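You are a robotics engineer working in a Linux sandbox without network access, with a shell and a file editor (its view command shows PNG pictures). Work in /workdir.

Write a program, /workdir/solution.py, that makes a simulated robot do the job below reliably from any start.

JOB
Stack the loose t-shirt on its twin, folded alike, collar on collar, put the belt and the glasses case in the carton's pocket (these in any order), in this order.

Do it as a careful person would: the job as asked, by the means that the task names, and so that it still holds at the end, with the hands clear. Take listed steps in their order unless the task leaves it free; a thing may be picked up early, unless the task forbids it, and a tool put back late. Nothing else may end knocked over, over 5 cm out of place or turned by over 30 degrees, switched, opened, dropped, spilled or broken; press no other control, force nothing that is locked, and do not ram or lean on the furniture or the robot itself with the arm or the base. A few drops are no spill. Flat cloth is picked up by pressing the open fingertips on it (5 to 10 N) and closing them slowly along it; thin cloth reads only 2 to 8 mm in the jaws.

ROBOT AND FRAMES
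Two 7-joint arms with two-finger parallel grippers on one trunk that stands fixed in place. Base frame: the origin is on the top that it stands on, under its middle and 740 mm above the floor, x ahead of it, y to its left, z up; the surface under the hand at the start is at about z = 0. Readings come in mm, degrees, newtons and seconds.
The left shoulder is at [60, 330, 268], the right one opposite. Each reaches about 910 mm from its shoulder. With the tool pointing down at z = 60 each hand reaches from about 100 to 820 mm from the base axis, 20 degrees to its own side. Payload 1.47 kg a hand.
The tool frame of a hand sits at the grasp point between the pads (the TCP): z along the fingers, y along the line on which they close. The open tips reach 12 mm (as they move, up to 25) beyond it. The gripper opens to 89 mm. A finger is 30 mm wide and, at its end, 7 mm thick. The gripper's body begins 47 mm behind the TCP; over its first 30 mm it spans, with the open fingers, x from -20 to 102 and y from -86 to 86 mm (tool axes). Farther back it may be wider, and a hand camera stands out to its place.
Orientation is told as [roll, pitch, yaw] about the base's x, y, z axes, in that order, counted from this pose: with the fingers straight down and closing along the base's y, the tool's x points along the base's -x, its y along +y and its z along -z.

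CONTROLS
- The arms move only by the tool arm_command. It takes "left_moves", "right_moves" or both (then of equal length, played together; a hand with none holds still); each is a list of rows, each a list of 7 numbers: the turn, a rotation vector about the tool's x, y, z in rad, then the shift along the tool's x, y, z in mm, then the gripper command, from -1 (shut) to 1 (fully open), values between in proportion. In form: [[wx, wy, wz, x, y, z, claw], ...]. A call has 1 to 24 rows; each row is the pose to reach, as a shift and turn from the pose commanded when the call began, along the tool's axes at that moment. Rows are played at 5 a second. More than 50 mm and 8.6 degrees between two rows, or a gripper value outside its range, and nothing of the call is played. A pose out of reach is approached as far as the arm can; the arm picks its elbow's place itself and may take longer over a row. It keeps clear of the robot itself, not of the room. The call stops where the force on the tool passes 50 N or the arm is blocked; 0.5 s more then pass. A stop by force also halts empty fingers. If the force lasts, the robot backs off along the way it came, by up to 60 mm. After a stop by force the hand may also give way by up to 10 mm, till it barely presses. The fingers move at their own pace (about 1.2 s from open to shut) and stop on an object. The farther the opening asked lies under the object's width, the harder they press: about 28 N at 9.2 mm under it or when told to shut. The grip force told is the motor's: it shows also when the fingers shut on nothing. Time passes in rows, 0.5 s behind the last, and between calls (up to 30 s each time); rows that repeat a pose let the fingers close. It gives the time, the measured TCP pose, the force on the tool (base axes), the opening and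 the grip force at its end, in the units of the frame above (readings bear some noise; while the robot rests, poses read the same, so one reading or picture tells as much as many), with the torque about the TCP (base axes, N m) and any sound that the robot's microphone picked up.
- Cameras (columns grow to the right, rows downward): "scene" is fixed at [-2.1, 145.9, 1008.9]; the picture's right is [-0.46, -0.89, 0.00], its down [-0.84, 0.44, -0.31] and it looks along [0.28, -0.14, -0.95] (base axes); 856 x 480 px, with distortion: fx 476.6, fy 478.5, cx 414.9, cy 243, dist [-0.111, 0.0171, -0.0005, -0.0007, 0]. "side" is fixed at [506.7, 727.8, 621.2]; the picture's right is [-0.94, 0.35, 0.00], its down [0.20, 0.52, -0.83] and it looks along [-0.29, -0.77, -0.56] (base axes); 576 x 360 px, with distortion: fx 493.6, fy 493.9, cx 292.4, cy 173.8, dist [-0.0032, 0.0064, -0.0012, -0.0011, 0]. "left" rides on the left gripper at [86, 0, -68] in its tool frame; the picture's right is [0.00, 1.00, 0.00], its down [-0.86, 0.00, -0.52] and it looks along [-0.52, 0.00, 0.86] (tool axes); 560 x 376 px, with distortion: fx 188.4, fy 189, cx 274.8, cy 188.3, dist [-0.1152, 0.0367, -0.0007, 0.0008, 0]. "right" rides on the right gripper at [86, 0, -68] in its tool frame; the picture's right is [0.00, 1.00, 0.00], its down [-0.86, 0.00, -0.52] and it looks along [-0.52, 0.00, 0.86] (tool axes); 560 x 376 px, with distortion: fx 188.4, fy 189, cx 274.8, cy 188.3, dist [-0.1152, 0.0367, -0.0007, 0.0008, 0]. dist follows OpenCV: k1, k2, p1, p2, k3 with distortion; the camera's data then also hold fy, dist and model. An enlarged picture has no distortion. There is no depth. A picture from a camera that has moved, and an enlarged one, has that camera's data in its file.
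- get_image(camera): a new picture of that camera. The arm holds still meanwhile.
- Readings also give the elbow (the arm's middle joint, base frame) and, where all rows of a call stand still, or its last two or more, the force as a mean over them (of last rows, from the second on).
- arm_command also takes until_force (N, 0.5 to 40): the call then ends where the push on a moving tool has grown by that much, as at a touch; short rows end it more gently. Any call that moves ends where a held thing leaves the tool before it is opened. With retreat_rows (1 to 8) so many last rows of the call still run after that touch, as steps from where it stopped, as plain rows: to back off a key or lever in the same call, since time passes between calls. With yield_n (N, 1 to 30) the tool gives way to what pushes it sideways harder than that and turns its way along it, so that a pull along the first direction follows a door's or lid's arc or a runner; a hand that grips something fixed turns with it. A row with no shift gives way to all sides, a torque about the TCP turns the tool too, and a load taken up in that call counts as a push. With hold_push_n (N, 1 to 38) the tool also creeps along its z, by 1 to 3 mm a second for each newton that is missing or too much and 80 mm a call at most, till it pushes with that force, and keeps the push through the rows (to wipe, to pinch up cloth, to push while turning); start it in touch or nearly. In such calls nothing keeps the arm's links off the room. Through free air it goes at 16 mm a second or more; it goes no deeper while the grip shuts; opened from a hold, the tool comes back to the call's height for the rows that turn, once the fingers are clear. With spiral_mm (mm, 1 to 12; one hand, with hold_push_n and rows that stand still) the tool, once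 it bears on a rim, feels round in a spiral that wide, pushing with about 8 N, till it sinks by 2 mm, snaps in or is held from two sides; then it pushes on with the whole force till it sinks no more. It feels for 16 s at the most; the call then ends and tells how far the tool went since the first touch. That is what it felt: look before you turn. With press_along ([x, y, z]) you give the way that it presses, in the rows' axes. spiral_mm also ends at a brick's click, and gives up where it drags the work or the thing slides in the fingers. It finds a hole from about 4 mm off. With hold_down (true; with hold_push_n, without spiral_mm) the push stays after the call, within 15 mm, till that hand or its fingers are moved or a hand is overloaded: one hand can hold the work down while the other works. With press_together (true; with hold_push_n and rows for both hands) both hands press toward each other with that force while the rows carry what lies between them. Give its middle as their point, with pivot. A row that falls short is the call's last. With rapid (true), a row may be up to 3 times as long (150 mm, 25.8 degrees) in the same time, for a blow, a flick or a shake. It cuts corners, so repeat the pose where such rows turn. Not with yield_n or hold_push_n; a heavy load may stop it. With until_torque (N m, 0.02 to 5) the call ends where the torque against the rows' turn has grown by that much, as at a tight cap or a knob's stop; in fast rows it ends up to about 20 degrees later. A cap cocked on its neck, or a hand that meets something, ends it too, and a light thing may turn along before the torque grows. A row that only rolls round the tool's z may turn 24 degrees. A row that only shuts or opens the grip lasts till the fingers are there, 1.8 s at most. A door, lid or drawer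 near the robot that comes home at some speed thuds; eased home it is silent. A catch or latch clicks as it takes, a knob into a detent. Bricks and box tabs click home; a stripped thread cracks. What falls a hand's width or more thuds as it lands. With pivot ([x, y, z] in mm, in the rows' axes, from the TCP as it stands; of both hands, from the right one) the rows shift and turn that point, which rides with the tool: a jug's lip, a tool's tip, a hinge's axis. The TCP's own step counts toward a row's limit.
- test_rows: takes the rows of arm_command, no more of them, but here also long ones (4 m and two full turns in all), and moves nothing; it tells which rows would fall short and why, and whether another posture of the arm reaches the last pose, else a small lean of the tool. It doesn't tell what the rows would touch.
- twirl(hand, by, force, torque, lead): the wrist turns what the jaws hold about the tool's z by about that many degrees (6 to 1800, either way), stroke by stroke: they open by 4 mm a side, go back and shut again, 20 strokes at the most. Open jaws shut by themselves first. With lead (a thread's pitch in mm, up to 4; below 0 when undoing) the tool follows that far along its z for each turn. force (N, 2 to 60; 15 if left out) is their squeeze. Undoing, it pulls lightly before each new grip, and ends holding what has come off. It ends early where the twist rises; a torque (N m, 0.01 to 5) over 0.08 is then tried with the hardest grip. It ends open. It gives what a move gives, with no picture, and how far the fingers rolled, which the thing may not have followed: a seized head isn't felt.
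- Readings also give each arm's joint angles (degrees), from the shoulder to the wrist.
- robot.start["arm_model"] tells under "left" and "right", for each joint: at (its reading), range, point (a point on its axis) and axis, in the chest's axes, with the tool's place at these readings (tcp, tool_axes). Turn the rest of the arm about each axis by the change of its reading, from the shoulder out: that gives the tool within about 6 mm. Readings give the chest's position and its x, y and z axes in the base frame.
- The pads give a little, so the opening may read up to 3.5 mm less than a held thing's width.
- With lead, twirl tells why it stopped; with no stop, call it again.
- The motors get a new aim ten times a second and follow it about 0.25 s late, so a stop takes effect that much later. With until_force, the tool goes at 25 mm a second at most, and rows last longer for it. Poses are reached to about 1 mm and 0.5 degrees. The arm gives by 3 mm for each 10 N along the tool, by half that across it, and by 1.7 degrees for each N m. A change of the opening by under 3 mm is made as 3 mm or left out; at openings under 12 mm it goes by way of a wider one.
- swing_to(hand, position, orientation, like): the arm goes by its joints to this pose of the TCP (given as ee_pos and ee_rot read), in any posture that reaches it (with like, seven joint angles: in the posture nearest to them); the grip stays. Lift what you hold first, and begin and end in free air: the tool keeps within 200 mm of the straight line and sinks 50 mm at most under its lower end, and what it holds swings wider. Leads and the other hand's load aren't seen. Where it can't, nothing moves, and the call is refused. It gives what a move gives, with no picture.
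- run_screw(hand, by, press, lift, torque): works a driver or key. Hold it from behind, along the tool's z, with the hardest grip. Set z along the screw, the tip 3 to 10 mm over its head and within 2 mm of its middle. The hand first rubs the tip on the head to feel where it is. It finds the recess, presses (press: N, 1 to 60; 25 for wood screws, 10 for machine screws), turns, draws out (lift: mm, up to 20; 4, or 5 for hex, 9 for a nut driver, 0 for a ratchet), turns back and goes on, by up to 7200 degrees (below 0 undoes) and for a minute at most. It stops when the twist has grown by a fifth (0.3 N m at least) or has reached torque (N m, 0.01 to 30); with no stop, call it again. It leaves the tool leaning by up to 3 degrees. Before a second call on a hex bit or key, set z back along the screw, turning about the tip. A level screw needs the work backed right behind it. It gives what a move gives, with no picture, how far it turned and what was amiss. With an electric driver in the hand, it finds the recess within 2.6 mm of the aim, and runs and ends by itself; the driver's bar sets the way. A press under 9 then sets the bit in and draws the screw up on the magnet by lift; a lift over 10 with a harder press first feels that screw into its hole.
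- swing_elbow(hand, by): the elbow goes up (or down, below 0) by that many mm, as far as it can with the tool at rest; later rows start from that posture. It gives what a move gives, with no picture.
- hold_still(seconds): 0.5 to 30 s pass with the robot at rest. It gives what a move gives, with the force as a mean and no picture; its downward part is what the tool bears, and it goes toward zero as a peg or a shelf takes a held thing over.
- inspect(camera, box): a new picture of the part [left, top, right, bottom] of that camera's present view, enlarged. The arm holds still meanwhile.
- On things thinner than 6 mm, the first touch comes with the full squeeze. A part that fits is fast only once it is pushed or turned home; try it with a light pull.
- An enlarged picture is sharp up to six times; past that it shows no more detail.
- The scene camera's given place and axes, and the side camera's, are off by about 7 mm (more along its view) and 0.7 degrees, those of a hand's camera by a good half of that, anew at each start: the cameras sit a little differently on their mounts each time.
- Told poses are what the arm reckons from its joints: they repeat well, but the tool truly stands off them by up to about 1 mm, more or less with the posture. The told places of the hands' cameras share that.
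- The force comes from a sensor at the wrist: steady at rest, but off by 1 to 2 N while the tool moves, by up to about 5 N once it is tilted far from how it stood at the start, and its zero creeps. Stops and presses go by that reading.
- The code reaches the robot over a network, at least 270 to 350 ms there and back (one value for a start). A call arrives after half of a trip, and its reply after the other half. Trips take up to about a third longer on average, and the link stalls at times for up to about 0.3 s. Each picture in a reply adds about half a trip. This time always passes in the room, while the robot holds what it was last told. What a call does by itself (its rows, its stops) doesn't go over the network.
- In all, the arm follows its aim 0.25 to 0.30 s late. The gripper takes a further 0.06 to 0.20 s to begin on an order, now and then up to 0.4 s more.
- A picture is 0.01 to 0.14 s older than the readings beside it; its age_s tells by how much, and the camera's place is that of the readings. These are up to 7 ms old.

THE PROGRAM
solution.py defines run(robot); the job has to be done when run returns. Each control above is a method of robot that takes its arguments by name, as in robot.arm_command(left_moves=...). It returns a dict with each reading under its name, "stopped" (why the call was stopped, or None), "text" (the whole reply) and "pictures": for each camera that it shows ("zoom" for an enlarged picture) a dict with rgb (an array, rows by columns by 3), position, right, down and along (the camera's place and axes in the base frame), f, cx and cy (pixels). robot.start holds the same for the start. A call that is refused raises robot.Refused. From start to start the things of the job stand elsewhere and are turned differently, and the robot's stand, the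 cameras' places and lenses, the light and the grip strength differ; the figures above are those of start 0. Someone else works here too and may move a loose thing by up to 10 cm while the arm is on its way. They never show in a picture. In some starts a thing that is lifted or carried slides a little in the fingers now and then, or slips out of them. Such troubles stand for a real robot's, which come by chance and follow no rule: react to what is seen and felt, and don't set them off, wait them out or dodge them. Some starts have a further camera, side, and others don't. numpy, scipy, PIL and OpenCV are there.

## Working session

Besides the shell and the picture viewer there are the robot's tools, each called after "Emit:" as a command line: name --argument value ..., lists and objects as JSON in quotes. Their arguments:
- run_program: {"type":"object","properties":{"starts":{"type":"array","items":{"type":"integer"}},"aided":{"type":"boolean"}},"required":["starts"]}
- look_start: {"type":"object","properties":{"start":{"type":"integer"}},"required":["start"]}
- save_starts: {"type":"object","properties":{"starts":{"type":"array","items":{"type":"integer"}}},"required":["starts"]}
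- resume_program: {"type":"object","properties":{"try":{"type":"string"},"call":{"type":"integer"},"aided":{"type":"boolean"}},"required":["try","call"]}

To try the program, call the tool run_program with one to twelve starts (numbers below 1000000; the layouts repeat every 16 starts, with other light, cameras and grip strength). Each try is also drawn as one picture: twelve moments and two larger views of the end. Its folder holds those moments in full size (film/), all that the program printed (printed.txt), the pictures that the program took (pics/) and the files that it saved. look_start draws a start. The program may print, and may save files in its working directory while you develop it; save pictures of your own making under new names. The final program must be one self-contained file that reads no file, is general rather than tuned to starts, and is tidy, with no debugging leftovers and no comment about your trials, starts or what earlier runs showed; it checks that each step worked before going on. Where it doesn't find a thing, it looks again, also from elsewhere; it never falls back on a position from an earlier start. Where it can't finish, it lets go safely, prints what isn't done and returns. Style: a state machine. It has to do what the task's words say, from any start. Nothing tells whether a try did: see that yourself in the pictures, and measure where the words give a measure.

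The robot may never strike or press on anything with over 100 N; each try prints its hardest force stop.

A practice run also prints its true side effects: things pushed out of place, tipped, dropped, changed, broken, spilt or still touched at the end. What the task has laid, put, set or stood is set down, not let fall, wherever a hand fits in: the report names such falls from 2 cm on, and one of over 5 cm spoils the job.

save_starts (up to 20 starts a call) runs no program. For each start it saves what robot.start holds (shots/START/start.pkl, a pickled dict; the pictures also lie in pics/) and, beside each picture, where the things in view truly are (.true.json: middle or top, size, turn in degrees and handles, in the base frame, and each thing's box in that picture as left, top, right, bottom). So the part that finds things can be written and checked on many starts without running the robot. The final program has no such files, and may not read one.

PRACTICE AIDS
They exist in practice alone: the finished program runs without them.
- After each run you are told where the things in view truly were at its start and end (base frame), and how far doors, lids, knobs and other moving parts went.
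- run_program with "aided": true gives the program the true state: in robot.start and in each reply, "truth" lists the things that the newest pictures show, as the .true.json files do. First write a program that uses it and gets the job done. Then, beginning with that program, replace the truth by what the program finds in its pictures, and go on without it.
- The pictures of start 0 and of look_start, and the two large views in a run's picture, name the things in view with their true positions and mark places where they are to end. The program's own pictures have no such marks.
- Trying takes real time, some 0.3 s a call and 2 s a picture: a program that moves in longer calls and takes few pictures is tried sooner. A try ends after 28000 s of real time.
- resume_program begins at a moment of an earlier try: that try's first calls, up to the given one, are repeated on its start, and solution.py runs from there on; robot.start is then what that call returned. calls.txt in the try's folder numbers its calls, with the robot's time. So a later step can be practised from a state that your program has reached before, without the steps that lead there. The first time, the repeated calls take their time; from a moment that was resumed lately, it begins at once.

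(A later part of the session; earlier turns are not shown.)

```bash
cd /workdir && wc -l dev/*.py && cat dev/core.py
```

```text
   289 dev/core.py
    37 dev/dbg.py
    48 dev/dbg2.py
    19 dev/e1.py
   119 dev/e10.py
    33 dev/e11.py
    14 dev/e2.py
    31 dev/e3.py
    32 dev/e4.py
    45 dev/e5.py
    26 dev/e6.py
    12 dev/e7.py
    93 dev/e8.py
    99 dev/e9.py
    55 dev/exp.py
    30 dev/ik.py
   541 dev/job.py
   200 dev/lib.py
    97 dev/lib0.py
    40 dev/mock.py
    61 dev/mock2.py
    20 dev/mos.py
    11 dev/raw.py
   110 dev/see.py
     9 dev/tops.py
     5 dev/var.py
    23 dev/vis.py
  2099 total
import numpy as np
import cv2
from scipy.spatial.transform import Rotation

HANDS = ("left", "right")
SIDE = {"left": 1, "right": -1}
DOWN = np.diag([-1.0, 1.0, -1.0])
TIP = 25.0
WALL = 690.0
INNER = 165.0
GRIPPER = np.array([[102, 22, -72], [102, -22, -72], [102, 22, -115], [102, -22, -115],
                    [20, 70, -75], [20, -70, -75], [-20, 70, -75], [-20, -70, -75]])
CAMERA_AT = np.array([86.0, 0.0, -68.0])
CAMERA_AXES = np.array([[0, 1, 0], [-0.857, 0, -0.515], [-0.515, 0, 0.857]])


class Trouble(Exception):
    """A step did not go as planned."""


def heading(deg):
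    return np.array([np.cos(np.radians(deg)), np.sin(np.radians(deg))])


def bearing(v):
    return float(np.degrees(np.arctan2(v[1], v[0])))


def wrap(deg, period=360):
    return (deg + period / 2) % period - period / 2


def norm(v):
    return float(np.linalg.norm(v))


def at(xy, z):
    return np.array([xy[0], xy[1], z], float)


def rotation(yaw, lean):
    tilt = Rotation.from_rotvec([lean[1], -lean[0], 0], degrees=True)
    return (tilt * Rotation.from_euler("z", yaw, degrees=True)).as_matrix() @ DOWN


def turn_between(a, b):
    return float(np.degrees(np.arccos(np.clip((np.trace(a.T @ b) - 1) / 2, -1, 1))))


class Arms:
    """Moves the hands. A hand's state is [x, y, z of the shut fingertips, yaw, lean x, lean y, opening]."""

    def __init__(self, robot):
        self.robot = robot
        self.reply = robot.start
        self.shoulder = {h: np.array([60.0, 330.0 * SIDE[h], 268.0]) for h in HANDS}
        self.aim, self.state = {}, {}
        self.inner = {h: INNER for h in HANDS}
        for h in HANDS:
            opening = self.opening(h)
            self.state[h] = np.array([0, 0, 0, 0, 0, 0, opening if opening > 15 else 0.0])
            self.resync(h)

    def opening(self, h):
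        return self.reply[h + "_opening"]

    def force(self, h):
        return np.array(self.reply[h + "_contact_force"], float)

    def measured(self, h):
        turn = Rotation.from_euler("xyz", self.reply[h + "_ee_rot"], degrees=True)
        return np.array(self.reply[h + "_ee_pos"], float), turn.as_matrix() @ DOWN

    def tip(self, h):
        return self.state[h][:3].copy()

    def azimuth(self, h, xy):
        return bearing(np.asarray(xy)[:2] - self.shoulder[h][:2])

    def unwound(self, h, xy, yaw):
        """The yaw counted so that the wrist gets there without passing its end stop."""
        back = self.azimuth(h, xy) + 180 * SIDE[h]
        return back + wrap(yaw - back)

    def lean(self, h, tip, yaw, wish=(0, 0)):
        """The lean nearest to the wished one that keeps the wrist in reach and the gripper off the wall."""
        wish, outward = np.asarray(wish, float), heading(self.azimuth(h, tip))
        aside = wish - (wish @ outward) * outward
        length = 272 * np.cos(np.radians(norm(aside)))
        t = np.radians(np.arange(-40, 60.1, 0.25))
        flat = norm(tip[:2] - self.shoulder[h][:2]) - length * np.sin(t) - 76 * np.cos(t)
        span = np.hypot(np.hypot(flat, 272 * np.sin(np.radians(norm(aside)))),
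                        tip[2] + length * np.cos(t) - 76 * np.sin(t) - self.shoulder[h][2])
        miss = np.maximum(span - 628, 0) + np.maximum(self.inner[h] - flat, 0)
        lean = aside + np.degrees(t[np.argmin(miss + np.abs(t - np.radians(wish @ outward)))]) * outward
        while lean[0] < 45 and tip[0] + (GRIPPER @ rotation(yaw, lean)[0]).max() > WALL - 8:
            lean[0] += 0.5
        return lean

    def pose(self, h, state):
        turn = rotation(state[3], self.lean(h, state[:3], state[3], state[4:6]))
        return state[:3] - TIP * turn[:, 2], turn

    def resync(self, h):
        place, turn = self.aim[h] = self.measured(h)
        tip, z = place + TIP * turn[:, 2], turn[:, 2]
        lean = np.degrees(np.arccos(np.clip(-z[2], -1, 1))) * heading(bearing(z))
        upright = rotation(0, lean).T @ turn
        self.state[h][:6] = [*tip, self.unwound(h, tip, -bearing(upright[:, 0])), *lean]

    def grip_pose(self, h, xy, closing):
        """Yaw and lean for a pinch: near the wished line of closing, with both fingertips equally low."""
        outward = self.azimuth(h, xy) + 180
        options = [(abs(off) + 2 * abs(tilt) + 0.02 * abs(wrap(yaw - outward)), yaw, tilt)
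                   for off in range(-90, 90, 6) for yaw in (closing + 90 + off, closing - 90 + off)
                   for tilt in range(-56, 17, 4) if abs(wrap(yaw - outward)) < 150]
        for _, yaw, tilt in sorted(options):
            wish = tilt * heading(yaw)
            if all(norm(self.lean(h, at(xy + shift * heading(yaw + 90), 0), yaw, wish) - wish) < 0.4
                   for shift in (-12, 12)):
                return yaw, wish
        raise Trouble("a place is out of the %s hand's reach" % h)

    def goal(self, h, last, tip=None, yaw=None, lean=None, opening=None):
        state = last.copy()
        if tip is not None:
            state[:3] = tip
        if yaw is not None:
            state[3] = self.unwound(h, state[:2], yaw)
        if lean is not None:
            state[4:6] = lean
        if opening is not None:
            state[6] = opening
        return state

    def plan(self, paths, step):
        """Rows of states for each hand, through the way points (dicts for goal)."""
        now = {h: self.state[h] for h in paths}
        rows = {h: [] for h in paths}
        for points in zip(*paths.values()):
            then = {h: self.goal(h, now[h], **p) for h, p in zip(paths, points)}
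            count = max(1, *(int(np.ceil(max(norm((then[h] - now[h])[:3]) / step,
                                             norm((then[h] - now[h])[3:6]) / 8))) for h in paths))
            while True:
                leg = {h: np.linspace(now[h], then[h], count + 1) for h in paths}
                if all(self.smooth(h, leg[h]) for h in paths):
                    break
                count += 1
            for h in paths:
                rows[h] += list(leg[h][1:])
            now = then
        return rows

    def smooth(self, h, states):
        poses = [self.pose(h, s) for s in states]
        return all(norm(b[0] - a[0]) < 48 and turn_between(a[1], b[1]) < 8.2 for a, b in zip(poses, poses[1:]))

    def moves(self, rows):
        moves = {}
        for h, states in rows.items():
            origin, axes = self.aim[h]
            moves[h + "_moves"] = []
            for state in states:
                place, turn = self.pose(h, state)
                row = [*Rotation.from_matrix(axes.T @ turn).as_rotvec(), *(axes.T @ (place - origin)),
                       np.clip(state[6] / 44.4 - 1, -1, 1)]
                moves[h + "_moves"].append([float(v) for v in row])
        return moves

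    def play(self, rows, **options):
        self.reply = self.robot.arm_command(**self.moves(rows), **options)
        for h, states in rows.items():
            self.state[h] = states[-1].copy()
            self.aim[h] = self.pose(h, states[-1])

    def arrived(self, h):
        place, turn = self.measured(h)
        return norm(place - self.aim[h][0]) < 9 and turn_between(turn, self.aim[h][1]) < 4

    def move(self, paths, step=45):
        rows = self.plan(paths, step)
        count = len(next(iter(rows.values())))
        for part in np.array_split(np.arange(count), -(-count // 24)):
            self.play({h: [rows[h][i] for i in part] for h in rows})
            if self.reply["stopped"] or not all(self.arrived(h) for h in rows):
                for h in rows:
                    self.resync(h)
                raise Trouble("a move ended early (%s)" % (self.reply["stopped"] or "out of reach"))

    def go(self, h, tip=None, step=45, **rest):
        self.move({h: [dict(tip=tip, **rest)]}, step)

    def can(self, paths):
        rows = self.plan(paths, 45)
        picks = np.unique(np.linspace(0, len(next(iter(rows.values()))) - 1, 24).round().astype(int))
        reply = self.robot.test_rows(**self.moves({h: [rows[h][i] for i in picks] for h in rows}))
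        return "fall short" not in reply["text"]

    def feel_down(self, h, z, force=5):
        """Lowers the hand to z or to a touch, and tells the height that it came to."""
        self.play(self.plan({h: [dict(tip=at(self.tip(h), z))]}, 8), until_force=force)
        self.resync(h)
        return self.tip(h)[2]

    def swing(self, h, tip, yaw, lean=(0, 0), fold=0):
        """Goes there by the joints: elbow up, or (fold 1 or -1) with the wrist folded in for near places."""
        state = self.goal(h, self.state[h], tip, yaw, lean)
        place, turn = self.pose(h, state)
        azimuth = SIDE[h] * self.azimuth(h, tip)
        roll = SIDE[h] * state[3] - azimuth - 180
        like = [-azimuth, 0, 0, 100, 0, 80, roll]
        if fold:
            like = [-azimuth - 56 * fold, -10, 42 * fold, 130, -150 * fold, -60, wrap(roll + 140 * fold)]
        angles = Rotation.from_matrix(turn @ DOWN).as_euler("xyz", degrees=True)
        self.reply = self.robot.swing_to(hand=h, position=place.tolist(), orientation=angles.tolist(),
                                         like=[float(v) for v in like])
        self.state[h], self.aim[h] = state, (place, turn)
        if not self.arrived(h):
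            self.resync(h)
            raise Trouble("a swing ended early")

    def rise(self, hands, z):
        low = [h for h in hands if self.tip(h)[2] < z - 5]
        if low:
            self.move({h: [dict(tip=at(self.tip(h), z))] for h in low})

    def straighten(self, h):
        """Brings an arm whose elbow has wandered back to the plain posture."""
        angles = self.reply[h + "_joint angles"]
        if abs(angles[2]) > 50 or abs(angles[4]) > 70:
            self.swing(h, self.tip(h), self.state[h][3], self.state[h][4:6])

    def holds_cloth(self, h):
        return self.state[h][6] < 1 and self.opening(h) > 0.9

    def pinch(self, grips, opening, push=7, top=3):
        """Pinches up cloth. grips: hand -> (place, yaw, lean, side of the finger that stays put or None)."""
        for wider in (0, 8, 16):
            self.pinch_once(grips, opening + wider, push + wider / 8, top)
            grips = {h: grip for h, grip in grips.items() if not self.holds_cloth(h)}
            if not grips:
                return
            self.let_go(grips, opening, 30)
        raise Trouble("the fingers caught no cloth")

    def pinch_once(self, grips, opening, push, top):
        start = {h: at(xy + 9 * np.sin(np.radians(lean)), top + 6 + 9 * np.sin(np.radians(norm(lean))))
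                 for h, (xy, yaw, lean, still) in grips.items()}
        self.move({h: [dict(tip=at(start[h], np.clip(self.tip(h)[2], 40, 115)), yaw=grips[h][1], lean=grips[h][2],
                            opening=opening), dict(tip=start[h])] for h in grips})
        rows = {}
        for h, (xy, yaw, lean, still) in grips.items():
            across = heading(yaw + 90)
            shift = 0 * across if still is None else across * np.sign(across @ still) * opening / 2
            parts = [0, 0, 0, 0, 0, 0.17, 0.33, 0.5, 0.67, 0.83, 1, 1, 1]
            rows[h] = [self.goal(h, self.state[h], start[h] + at(shift * p + across * 0.3 * (i % 2), 0),
                                 opening=opening * (1 - p)) for i, p in enumerate(parts)]
        self.play(rows, hold_push_n=push)
        for h in grips:
            place, turn = self.aim[h]
            sunk = (self.measured(h)[0] - place) @ turn[:, 2] + 0.5 * push
            self.aim[h] = (place + sunk * turn[:, 2], turn)
            self.state[h][:3] += sunk * turn[:, 2]

    def carry(self, paths, step=45):
        self.move(paths, step)
        if not all(self.holds_cloth(h) for h in paths):
            raise Trouble("the cloth slipped out")

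    def let_go(self, hands, opening=26, rise=70):
        self.move({h: [dict(opening=opening), dict(tip=self.tip(h) + [0, 0, 20]),
                       dict(tip=self.tip(h) + [0, 0, rise])] for h in hands})

    def slide_off(self, way, opening, run, up):
        """Opens both hands and draws them off the way that the cloth is to lie."""
        self.move({h: [dict(opening=opening), dict(tip=self.tip(h) + at(way * run, up)),
                       dict(tip=self.tip(h) + at(way * (run + 14), 80))] for h in HANDS}, 20)


def project(camera, points):
    p = np.atleast_2d(points) - camera["position"]
    depth = np.maximum(p @ camera["along"], 1e-3)
    x, y = p @ camera["right"] / depth, p @ camera["down"] / depth
    if "dist" in camera:
        k1, k2, p1, p2, k3 = camera["dist"]
        r = np.minimum(x * x + y * y, 3.0)
        x, y = x * k + 2 * p1 * x * y + p2 * (r + 2 * x * x), y * k + p1 * (r + 2 * y * y) + 2 * p2 * x * y
    return np.stack([camera["f"] * x + camera["cx"], camera.get("fy", camera["f"]) * y + camera["cy"]], -1)
```

```bash
cd /workdir && cat dev/see.py
```

```text
class Frame:
    """A place and a heading on the table; local coordinates are (ahead, to the left)."""

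    def __init__(self, origin, angle):
        self.origin, self.angle = np.array(origin[:2], float), float(angle)
        self.ahead, self.left = heading(angle), heading(angle + 90)

    def point(self, ahead, left):
        return self.origin + ahead * self.ahead + left * self.left

    def local(self, points):
        return (np.asarray(points)[..., :2] - self.origin) @ np.stack([self.ahead, self.left], -1)


class Box(Frame):
    """The smallest rectangle round some points, headed as near to the given angle as it can be."""

    def __init__(self, points, angle=0):
        tilt = cv2.minAreaRect(np.asarray(points, np.float32))[2]
        super().__init__((0, 0), angle + wrap(tilt - angle, 90))
        local = self.local(points)
        self.origin = self.point(*(local.min(0) + local.max(0)) / 2)
        self.size = np.ptp(local, axis=0)
        self.outline = points

    def gap(self, points):
        """How far points lie outside of the rectangle; below 0 inside."""
        over = np.abs(self.local(points)) - self.size / 2
        return np.linalg.norm(np.maximum(over, 0), axis=-1) + np.minimum(over.max(-1), 0)


def area(outline):
    return cv2.contourArea(outline.astype(np.float32))


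def disc(size):
    return cv2.getStructuringElement(cv2.MORPH_ELLIPSE, (size, size))


def table_colour(rgb):
    rgb = cv2.GaussianBlur(rgb.astype(np.float32), (0, 0), 1).reshape(-1, 3)
    pale = rgb[(np.ptp(rgb, axis=1) < 0.3 * rgb.max(1)) & (rgb.max(1) < 250)]
    return np.median(pale[pale.sum(1) >= np.median(pale.sum(1))], axis=0)


class Plan:
    """A picture redrawn as the level plane at height z seen from above, a pixel to the millimetre."""

    def __init__(self, camera, white, middle, half, z):
        rows, columns = (np.arange(-h, h + 1) + int(m) for m, h in zip(middle, half))
        self.xy = np.stack(np.meshgrid(rows, columns, indexing="ij"), -1).astype(float)
        points = np.insert(self.xy.reshape(-1, 2), 2, z, axis=1)
        pixels = project(camera, points).astype(np.float32).reshape(self.xy.shape)
        self.seen = ((pixels > 1) & (pixels < np.array(camera["rgb"].shape[1::-1]) - 2)).all(-1)
        rgb = cv2.remap(camera["rgb"], pixels, None, cv2.INTER_LINEAR).astype(np.float32)
        r, g, b = np.moveaxis(cv2.GaussianBlur(rgb, (0, 0), 1) / white, -1, 0)
        self.light = (r + g + b) / 3
        red, yellow = (r - g) / (r + g + 0.02), (g - b) / (g + b + 0.02)
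        self.shirt = (yellow > 0.3) & (red > 0) & (red < 0.3)
        self.card = (red > 0.06) & (red < 0.2) & (yellow > 0.8 * red) & (yellow < 0.3)
        self.sail = (red > 0.32) & (self.light > 0.25)
        self.teal = (red < -0.15) & (yellow < 0.01) & (yellow > 0.35 * red)
        self.leather = (red > 0.06) & (red < 0.25) & (yellow > 0.1 * red) & (yellow < 0.75 * red)
        self.coloured = (np.hypot(red, yellow) > 0.06) & (self.light > 0.15)

    def outlines(self, mask, least, join=1, trim=3):
        """Outlines of the mask's patches, largest first, with gaps joined and narrow spurs trimmed."""
        mask = cv2.morphologyEx(mask.astype(np.uint8), cv2.MORPH_CLOSE, disc(join))
        cv2.drawContours(mask, cv2.findContours(mask, cv2.RETR_EXTERNAL, cv2.CHAIN_APPROX_NONE)[0], -1, 1, -1)
        mask = cv2.morphologyEx(mask, cv2.MORPH_OPEN, disc(trim))
        found = [self.xy[c[:, 0, 1], c[:, 0, 0]]
                 for c in cv2.findContours(mask, cv2.RETR_EXTERNAL, cv2.CHAIN_APPROX_NONE)[0]]
        return sorted((c for c in found if area(c) > least), key=area, reverse=True)

    def pixels(self, points):
        index = np.round(points - self.xy[0, 0]).astype(int)
        return tuple(np.clip(index, 0, np.array(self.seen.shape) - 1).T)

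    def whole(self, outline):
        inner = cv2.erode(self.seen.astype(np.uint8), disc(9), borderValue=0)
        return bool(inner[self.pixels(outline)].all())

    def within(self, outline):
        corners = np.round(outline - self.xy[0, 0]).astype(np.int32)[:, ::-1]
        return cv2.fillPoly(np.zeros(self.seen.shape, np.uint8), [corners], 1) > 0


def find_carton(plan):
    for outline in plan.outlines(plan.card, 50000, join=5, trim=41):
        box = Box(outline)
        if np.abs(box.size - CARTON).max() < 30 and plan.whole(outline):
            return box


def find_case(plan):
    for outline in plan.outlines(plan.teal, 2500, join=7, trim=9):
        box = Box(outline)
        if box.size[1] > box.size[0]:
            box = Box(outline, box.angle + 90)
        if 100 < box.size[0] < 170 and 30 < box.size[1] < 85:
            return box


def find_belt(plan):
    for outline in plan.outlines(plan.leather, 1200, join=13, trim=21):
        box = Box(outline)
        if box.size.min() > 38 and box.size.max() < 90:
            return box
```

```bash
cd /workdir && sed -n 1,420p dev/job.py
```

```text
CARTON = np.array([281.0, 324.0])
RIM = 45.0
POCKET_INSET = 43.0
HALF_BODY = 159.0
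THINGS = {"glasses case": dict(find=find_case, width=50, height=36, grip=7, slot=62),
          "belt": dict(find=find_belt, width=55, height=25, grip=1, slot=-68)}
POSTS = [(np.array([0.0, 0.0]), 45), (np.array([60.0, 330.0]), 55)]
PARK = {"left": (380, 440, 300), "right": (380, -470, 300)}
LOOKOUTS = [(500, 330), (450, -100), (450, 620), (330, 100)]
TUNE = dict(kind="a", margin=5, op=30, lean=(12, 30), z=14, run=16, up=14, slack=20, lag=36, pat=0,
            hmargin=4, hop=28, hlean=25, hz=24, hrun=35, hup=2, hlen=108,
            cop=42, cmargin=16, cpush=9, clean=25, cz=46, crun=40)


class Eye:
    """The left hand's camera."""

    def __init__(self, arms):
        self.arms = arms
        self.lens = arms.robot.start["pictures"]["left"]
        self.white = table_colour(self.lens["rgb"])
        self.bias = np.zeros(3)

    @staticmethod
    def pose(spot, yaw=180, lean=15, height=480):
        lean = lean * heading(yaw + 180)
        turn = rotation(yaw, lean)
        return dict(tip=at(spot, height) - turn @ CAMERA_AT + TIP * turn[:, 2], yaw=yaw, lean=lean)

    def go(self, spot, **pose):
        self.arms.rise(HANDS, 150)
        paths = {"left": [dict(self.pose(spot, **pose), opening=88)]}
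        if norm(self.arms.tip("right") - PARK["right"]) > 20:
            paths["right"] = [dict(tip=PARK["right"], yaw=180, lean=(0, 0))]
        self.arms.move(paths)

    def plan(self, camera, middle, half, z):
        shift = at(Frame((0, 0), self.arms.state["left"][3]).point(*self.bias[:2]), self.bias[2])
        return Plan(dict(camera, position=camera["position"] - shift), self.white, middle, half, z)

    def wide(self):
        return self.arms.robot.get_image(camera="left")["pictures"]["left"]

    def close(self, middle, half, z):
        place, turn = self.arms.measured("left")
        right, down, along = CAMERA_AXES @ turn.T
        camera = dict(self.lens, position=place + turn @ CAMERA_AT, right=right, down=down, along=along)
        pixels = project(camera, [at(middle + np.multiply(half, (a, b)), z) for a in (-1, 0, 1) for b in (-1, 0, 1)])
        size = self.lens["rgb"].shape[1::-1]
        box = [int(v) for v in np.clip([pixels.min(0), pixels.max(0)], 0, size).ravel()]
        return self.plan(self.arms.robot.inspect(camera="left", box=box)["pictures"]["zoom"], middle, half, z)


class Shirt(Frame):
    """The loose shirt as it lies, seen from the middle of its far edge."""

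    def __init__(self, plan, outline, angle):
        ahead = outline @ heading(angle)
        end = Box(outline[ahead > ahead.max() - 200], angle)
        ahead = outline @ end.ahead
        end = Box(outline[ahead > ahead.max() - 200], angle)
        super().__init__(end.point(end.size[0] / 2 - 2, 0), end.angle)
        self.outline, self.width = outline, end.size[1]
        self.length = -self.local(outline)[:, 0].min() - 2
        self.area = area(outline)
        self.print_up = (plan.sail & plan.within(outline)).sum() > 150

    def edge(self, back, side):
        """How far the cloth reaches to that side, so far behind the far edge."""
        local = self.local(self.outline)
        return (side * local[np.abs(local[:, 0] + back) < 12, 1]).max()

    def lies(self, length, width):
        return length[0] < self.length < length[1] and width[0] < self.width < width[1]

    def hem_corners(self):
        angle = 0
        for _ in range(3):
            left, right = (self.outline[np.argmax(self.outline @ heading(angle + turn))] for turn in (45, -45))
            angle = bearing(left - right) - 90
        return left, right

    def shows_hem(self):
        left, right = self.hem_corners()
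        local = Frame((left + right) / 2, bearing(left - right) - 90).local(self.outline)
        edge = local[(local[:, 0] > -60) & (np.abs(local[:, 1]) < 110), 0]
        return 265 < norm(left - right) < 350 and len(edge) > 150 and np.abs(edge).max() < 30 and self.area > 60000


class Job:
    """The state machine: each state does a step, checks it and returns the next state."""

    def __init__(self, robot):
        self.robot = robot
        self.arms = Arms(robot)
        self.eye = Eye(self.arms)
        self.left_to_do = ["t-shirt", *THINGS]
        self.carton = self.twin = self.home = self.shirt = self.plan = None
        self.shirt_at, self.shirt_angle, self.stage = None, 0, "heap"
        self.stowed = {}

    # Finding things

    def search(self, find, z, spots=LOOKOUTS, **pose):
        for spot in spots:
            self.eye.go(spot, **pose)
            found = find(self.eye.plan(self.eye.wide(), (370, 150), (350, 700), z))
            if found is not None:
                return found
        raise Trouble("found nothing from any lookout")

    def see_carton(self, middle, **pose):
        self.eye.go(middle, **pose)
        plan = self.eye.close(middle, (215, 235), RIM)
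        carton = find_carton(plan)
        if carton is None:
            carton = self.search(find_carton, RIM)
            self.eye.go(carton.origin, **pose)
            plan = self.eye.close(carton.origin, (215, 235), RIM)
            carton = find_carton(plan)
        if carton is None:
            raise Trouble("the carton is not seen whole")
        return carton, plan

    def loose_cloth(self, plan):
        for outline in plan.outlines(plan.shirt, 8000):
            if self.carton.gap(outline).max() > 0:
                return outline

    def survey(self):
        self.arms.swing("right", PARK["right"], 180)
        self.arms.swing("left", **self.eye.pose(LOOKOUTS[0]))
        self.eye.white = table_colour(self.eye.wide()["rgb"])
        self.carton = self.search(find_carton, RIM)
        return self.calibrate

    def calibrate(self):
        """Two looks with the hand turned half round show the camera's error, and cancel it."""
        self.eye.bias[:] = 0
        first, second = (self.see_carton(self.carton.origin, yaw=yaw)[0] for yaw in (270, 90))
        error = Frame((0, 0), 90).local(second.origin - first.origin) / 2
        scale = (first.size + second.size).sum() / (2 * CARTON.sum())
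        if norm(error) > 25:
            raise Trouble("the carton moved between two looks")
        self.eye.bias[:] = [*error, (scale - 1) * (480 - RIM)]
        self.carton, plan = self.see_carton((first.origin + second.origin) / 2)
        self.home = self.carton.origin
        twins = [o for o in plan.outlines(plan.shirt, 25000) if self.carton.gap(o).max() < 0]
        if not twins:
            raise Trouble("no folded shirt in the carton")
        twin = Box(self.carton.origin + (twins[0] - self.carton.origin) * (480 - 20) / (480 - RIM))
        self.twin = self.carton.local(twin.origin), twin.size
        return self.find_room

    def find_room(self):
        """Finds the shirt and the free lane between the carton and whatever stands to its right."""
        heap = self.search(self.loose_cloth, 15, [(450, self.carton.origin[1] - 400), *LOOKOUTS])
        self.shirt_at = heap.mean(0)
        high = self.carton.outline[:, 1].min()
        plan = self.eye.plan(self.eye.wide(), (420, high - 340), (230, 320), 25)
        others = plan.outlines(plan.coloured & (Box(heap).gap(plan.xy) > 20), 1000, join=5, trim=7)
        low = max([high - 600] + [o[:, 1].max() for o in others if o[:, 1].max() < heap[:, 1].min()])
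        self.lane = np.clip(0, low + min(265, (high - low) / 2), high - min(265, (high - low) / 2))
        self.side = 1 if self.lane < -10 - 40 else -1
        self.line = min(high - 125, 0) if self.side > 0 else max(low + 150, min(0, high - 270))
        LOG("room", low, high, self.lane, self.side, self.line, "bias", self.eye.bias, self.twin[0], self.twin[1])
        return self.read_shirt

    def read_shirt(self):
        """Looks how the shirt lies, and picks the step that comes next."""
        for _ in range(2):
            self.eye.go((min(self.shirt_at[0], 480), self.shirt_at[1]))
            self.plan = self.eye.close(self.shirt_at, (290, 320), 4)
            outline = self.loose_cloth(self.plan)
            if outline is not None and self.plan.whole(outline):
                break
            outline = self.search(self.loose_cloth, 4)
            self.shirt_at = outline.mean(0)
        self.shirt = shirt = Shirt(self.plan, outline, self.shirt_angle)
        self.shirt_at = Box(outline).origin
        LOG("shirt", self.stage, shirt.origin, shirt.angle, "L", shirt.length, "W", shirt.width, "A", shirt.area, shirt.print_up, shirt.shows_hem(),
            [[int(shirt.edge(b, s)) for s in (1, -1)] for b in (20, shirt.length / 2, shirt.length - 50)])
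        for h in HANDS:
            self.arms.straighten(h)
        if not shirt.print_up and shirt.lies((400, 465), (292, 345)):
            return self.fold_first_side
        if not shirt.print_up and shirt.lies((400, 465), (215, 292)):
            return self.fold_second_side
        if not shirt.print_up and shirt.lies((400, 465), (145, 215)):
            return self.fold_in_half
        if self.stage == "packet" and shirt.lies((185, 275), (145, 220)):
            return self.fetch_carton
        return self.flatten if shirt.shows_hem() else self.spread

    # Laying the shirt out

    def tip_of(self, angle):
        """A place just inside the corner of the cloth that reaches farthest that way."""
        corner = self.shirt.outline[np.argmax(self.shirt.outline @ heading(angle))]
        cloth = self.plan.xy[self.plan.within(self.shirt.outline)]
        return cloth[np.linalg.norm(cloth - corner, axis=1) < 30].mean(0)

    def spread(self):
        """Lifts the heap by the two ends farthest apart, its cuffs, and draws it out toward the robot."""
        arms = self.arms
        angle = max(range(20, 161, 2), key=lambda a: np.ptp(self.shirt.outline @ heading(a)))
        left, right = self.tip_of(angle - 19), self.tip_of(angle + 199)
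        LOG("cuffs", angle, left, right)
        grip = {"left": arms.grip_pose("left", left, 45), "right": arms.grip_pose("right", right, 0)}
        arms.move({"left": [dict(tip=(380, left[1] + 180, 230), yaw=grip["left"][0], lean=(0, 0))],
                   "right": [dict(tip=at(right - 50, 200), yaw=grip["right"][0], lean=(0, 0))]})
        self.stage, self.shirt_angle = "heap", 0
        arms.pinch({"right": (right, *grip["right"], None)}, 36)
        arms.carry({"right": [dict(tip=at(right - (20, 90), 25), lean=(0, 0))]})
        arms.pinch({"left": (left, *grip["left"], None)}, 36)

        def pair(x, half, z):
            return {h: dict(tip=(x, self.lane + SIDE[h] * half, z), yaw=90 * SIDE[h], lean=(0, 0)) for h in HANDS}

        lifted = {"left": at(left, 100), "right": at(right - (40, 100), 100)}
        arms.carry({h: [dict(tip=lifted[h]), pair(520, 190, 270)[h], pair(560, 208, 340)[h]] for h in HANDS})
        half = 208
        while half < 250 and arms.force("right")[1] - arms.force("left")[1] < 1.2:
            half += 8
            arms.carry({h: [pair(560, half, 340)[h]] for h in HANDS})
        way = [(635, 320), (635, 265), (505, 145), (395, 55), (305, 15)]
        arms.carry({h: [pair(x, half - 3, z)[h] for x, z in way] for h in HANDS})
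        arms.let_go(HANDS, 30, 150)
        self.shirt_at = np.array([420, self.lane])
        return self.read_shirt

    def flatten(self):
        """Hangs the shirt from its hem corners and lays it face down, collar first."""
        arms = self.arms
        left, right = self.shirt.hem_corners()
        hem = Frame((left + right) / 2, bearing(left - right) - 90)
        half = norm(left - right) / 2 - 19
        place = {h: hem.point(-12, SIDE[h] * half) for h in HANDS}
        grip = {h: arms.grip_pose(h, place[h], hem.angle) for h in HANDS}
        arms.move({h: [dict(tip=at(place[h] - (40, 0), 170), yaw=grip[h][0], lean=(0, 0))] for h in HANDS})
        self.stage = "heap"
        arms.pinch({h: (place[h], *grip[h], None) for h in HANDS}, 30)
        angle = np.clip(-self.lane / 10, -20, 20)
        bed = Frame((605, self.lane + 4.4 * angle), angle)

        def over(h, ahead, z):
            return dict(tip=at(bed.point(ahead, SIDE[h] * half), z), yaw=grip[h][0] + angle - hem.angle)

        arms.carry({h: [dict(tip=at(place[h] - (60, 0), 130), lean=(0, 0)), over(h, -230, 380), over(h, -280, 465)]
                    for h in HANDS})
        arms.carry({h: [over(h, -470, 455)] * 9 for h in HANDS})
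        way = [(-380, 390), (-200, 205), (-95, 95), (-35, 28), (-18, 10)]
        arms.carry({h: [over(h, ahead, z) for ahead, z in way] for h in HANDS})
        arms.let_go(HANDS)
        self.shirt_at, self.shirt_angle = bed.point(-200, 0), angle
        return self.read_shirt

    # Folding

    def arch(self, ends, z, pose, skip=0, step=25):
        """Carries both hands over arches. ends: hand -> (from, to, height)."""
        paths = {}
        for h, (start, end, height) in ends.items():
            parts = np.linspace(0, 1, 9)[1 + skip:]
            places = [start + (end - start) * (1 - np.cos(np.pi * p)) / 2 for p in parts]
            paths[h] = [dict(tip=at(xy, height * np.sin(np.pi * p) + 5 + (z - 5) * p), **pose(h, p, xy))
                        for p, xy in zip(parts, places)]
        self.arms.carry(paths, step)

    def fold_side(self, body, side, crease, bed=None):
        """Folds one side over by its sleeve and hem corner; with bed, draws the shirt there first."""
        arms, shirt = self.arms, self.shirt
        near, far = HANDS[::-1] if self.side > 0 else HANDS
        op, margin = TUNE["op"], TUNE["margin"]
        back = {far: 20, near: shirt.length - 92}
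        middle = side * shirt.local(body.origin)[1]
        edge = {h: shirt.edge(back[h], side) - middle - 2 for h in HANDS}
        place = {h: body.point(-back[h], side * min(edge[h] - margin - op / 2, 200)) for h in HANDS}
        grip = {h: arms.grip_pose(h, place[h], body.angle + 90) for h in HANDS}
        arms.move({h: [dict(tip=at(place[h] - (20, 0), 170), yaw=grip[h][0], lean=(0, 0))] for h in HANDS})
        self.stage = "flat"
        arms.pinch({h: (place[h], *grip[h], -side * body.left) for h in HANDS}, op)
        held = {h: body.local(arms.tip(h)) for h in HANDS}
        if bed:
            drawn = {h: bed.point(*held[h]) - side * bed.left * 22 for h in HANDS}
            arms.carry({h: [dict(tip=at(arms.tip(h), 25), lean=(0, 0)), dict(tip=at((arms.tip(h)[:2] + drawn[h]) / 2, 60)),
                            dict(tip=at(drawn[h], 60), yaw=grip[h][0] + bed.angle - body.angle)] for h in HANDS}, 20)
            body = Frame(bed.point(0, -side * (TUNE["lag"] - 22)), bed.angle)
        ends = {h: (body.point(*held[h]), body.point(held[h][0], side * (2 * crease[h == far] + TUNE["slack"]) - held[h][1]),
                    0.8 * (abs(held[h][1]) - crease[h == far])) for h in HANDS}
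        self.arch(ends, TUNE["z"], lambda h, p, xy: dict(lean=side * body.left * TUNE["lean"][h == far] * p), skip=3 if bed else 0)
        SNAP(self, far, "g")
        arms.slide_off(-side * body.left, 26, TUNE["run"], TUNE["up"])
        self.shirt_at, self.shirt_angle = body.point(-215, 0), body.angle
        return self.read_shirt

    def fold_first_side(self):
        half = self.twin[1][1] / 2 - 2
        return self.fold_side(self.shirt, self.side, (half, half), Frame((635, self.line), 0))

    def fold_second_side(self):
        shirt, side, half = self.shirt, -self.side, self.twin[1][1] / 2 - 2
        middle = shirt.edge(120, side) - HALF_BODY
        folded = [shirt.edge(back, -side) + middle for back in (shirt.length - 92, 20)]
        LOG("first fold at", np.array(folded), "centre", shirt.point(0, side * middle))
        crease = [half + np.clip(half - f, -14, 14) / 2 for f in folded]
        return self.fold_side(Frame(shirt.point(0, side * middle), shirt.angle), side, crease)

    def abreast(self, h, xy, angle):
        """The yaw that turns the hand's camera away from the other hand."""
        azimuth = self.arms.azimuth(h, xy)
        return azimuth + SIDE[h] * min((SIDE[h] * (angle - azimuth) - 180) % 360 + 90, 338)

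    def pinch_end(self, end, margin, opening, push, top):
        """Pinches with both hands, side by side, just behind the edge on which the frame end stands."""
        angle = wrap(end.angle, 180)
        place = {h: Frame(end.point(-margin - opening / 2, 0), angle).point(0, 63 * SIDE[h]) for h in HANDS}
        yaw = {h: self.abreast(h, place[h], angle) for h in HANDS}
        self.arms.move({h: [dict(tip=at(place[h] + (0, 60 * SIDE[h]), 150), yaw=yaw[h], lean=(0, 0), opening=opening)]
                        for h in HANDS})
        self.arms.pinch({h: (place[h], yaw[h], np.zeros(2), -end.ahead) for h in HANDS}, opening, push, top)

    def part_hands(self, back):
        self.arms.move({h: [dict(tip=self.arms.tip(h) + at(back + (0, 60 * SIDE[h]), 100), lean=(0, 0))] for h in HANDS})

    def end_of(self, shirt, far):
        back = 35 if far else shirt.length - 60
        middle = (shirt.edge(back, 1) - shirt.edge(back, -1)) / 2
        return Frame(shirt.point(0 if far else -shirt.length, middle), shirt.angle + (0 if far else 180))

    def fold_in_half(self):
        arms, shirt = self.arms, self.shirt
        hem, collar = self.end_of(shirt, True), self.end_of(shirt, False)
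        start, goal = (hem, collar) if TUNE["kind"] == "a" else (collar, hem)
        self.stage = "strip"
        self.pinch_end(start, TUNE["hmargin"], TUNE["hop"], 8, 5)
        way = heading(bearing(goal.origin - start.origin))
        shift = way * (shirt.length - TUNE["hlen"])
        self.arch({h: (arms.tip(h)[:2], arms.tip(h)[:2] + shift, 140) for h in HANDS}, TUNE["hz"],
                  lambda h, p, xy: dict(yaw=self.abreast(h, xy, shirt.angle), lean=-way * TUNE["hlean"] * p), step=35)
        arms.slide_off(way, 28, TUNE["hrun"], TUNE["hup"])
        self.part_hands(-way * 80)
        self.stage, self.shirt_at = "packet", goal.point(-110, 0)
        return self.read_shirt

    # Stacking

    def pocket(self):
        return Frame(self.carton.point(0, POCKET_INSET - CARTON[1] / 2), self.carton.angle)

    def twin_frame(self):
        return Frame(self.carton.point(*self.twin[0]), self.carton.angle)

    def slide_carton(self, goal):
        """Slides the carton by the outer wall of its pocket."""
        arms = self.arms
        wall, shift = self.carton.point(0, 2 - CARTON[1] / 2), goal - self.carton.origin
        arms.move({"left": [dict(tip=at(wall, 150), yaw=self.carton.angle + 180, lean=(0, 0), opening=30)]})
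        if arms.feel_down("left", 20) > 26:
            raise Trouble("the fingers did not get round the carton's wall")
        arms.go("left", opening=0)
        arms.go("left", at(wall + shift, 20), step=20)
        arms.let_go(["left"], 24, 130)
        self.carton = self.see_carton(goal)[0]

    def fetch_carton(self):
        """Draws the carton nearer if the right hand could not reach the pile."""
        self.carton = self.see_carton(self.carton.origin)[0]
        room = self.carton.outline[:, 1].min() - self.shirt.outline[:, 1].max() - 18
        excess = min(self.twin_frame().origin[1] - 270, room)
        if excess > 60:
            self.slide_carton(self.carton.origin - (0, excess))
            return self.read_shirt
        return self.stack

    def stack(self):
        """Takes all layers at the shoulders, and lays the packet on its twin, fold first."""
        arms, twin = self.arms, self.twin_frame()
        end = self.end_of(self.shirt, TUNE["kind"] == "b")
        self.pinch_end(end, TUNE["cmargin"], TUNE["cop"], TUNE["cpush"], 10)
        held = {h: arms.tip(h)[:2] for h in HANDS}
        arms.carry({h: [dict(tip=at(held[h] - end.ahead * back, z), lean=(0, 0))
                        for back, z in ((25, 80), (80, 170), (100, 270))] for h in HANDS}, 35)

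        def over(h, ahead, z, lean=0):
            return dict(tip=at(twin.point(ahead, 63 * SIDE[h]), z), yaw=twin.angle - 90 * SIDE[h], lean=-lean * twin.ahead)

        arms.carry({h: [over(h, -140, 270)] * 7 for h in HANDS}, 35)
        last = self.twin[1][0] / 2 + 3 - TUNE["cmargin"] - TUNE["cop"]
        way = [(-140, 235, 0), (-85, 185, 0), (last - 40, 80, 0.6 * TUNE["clean"]), (last, TUNE["cz"], TUNE["clean"])]
        arms.carry({h: [over(h, *point) for point in way] for h in HANDS}, 30)
        arms.slide_off(twin.ahead, 40, TUNE["crun"], 3)
        self.part_hands(-twin.ahead * 60)
        self.stage = "stacked"
        return self.check_stack

    def check_stack(self):
        self.carton, plan = self.see_carton(self.carton.origin)
        AFTER(self)
        self.left_to_do.remove("t-shirt")
        return self.return_carton

    def return_carton(self):
        if norm(self.carton.origin - self.home) > 15:
            self.slide_carton(self.home)
            return self.return_carton
        return self.find_thing

    # Filling the pocket

    def find_thing(self):
        self.name = self.left_to_do[0]
        kind, y = THINGS[self.name], self.carton.origin[1]
        spots = [(350, y - 60), (330, y - 260), (330, y + 120), (480, y - 100), (450, y - 450)]
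        self.thing = self.search(kind["find"], kind["height"] * 0.6, spots, lean=0)
        return self.approach

    def room_for_hand(self, yaw):
```

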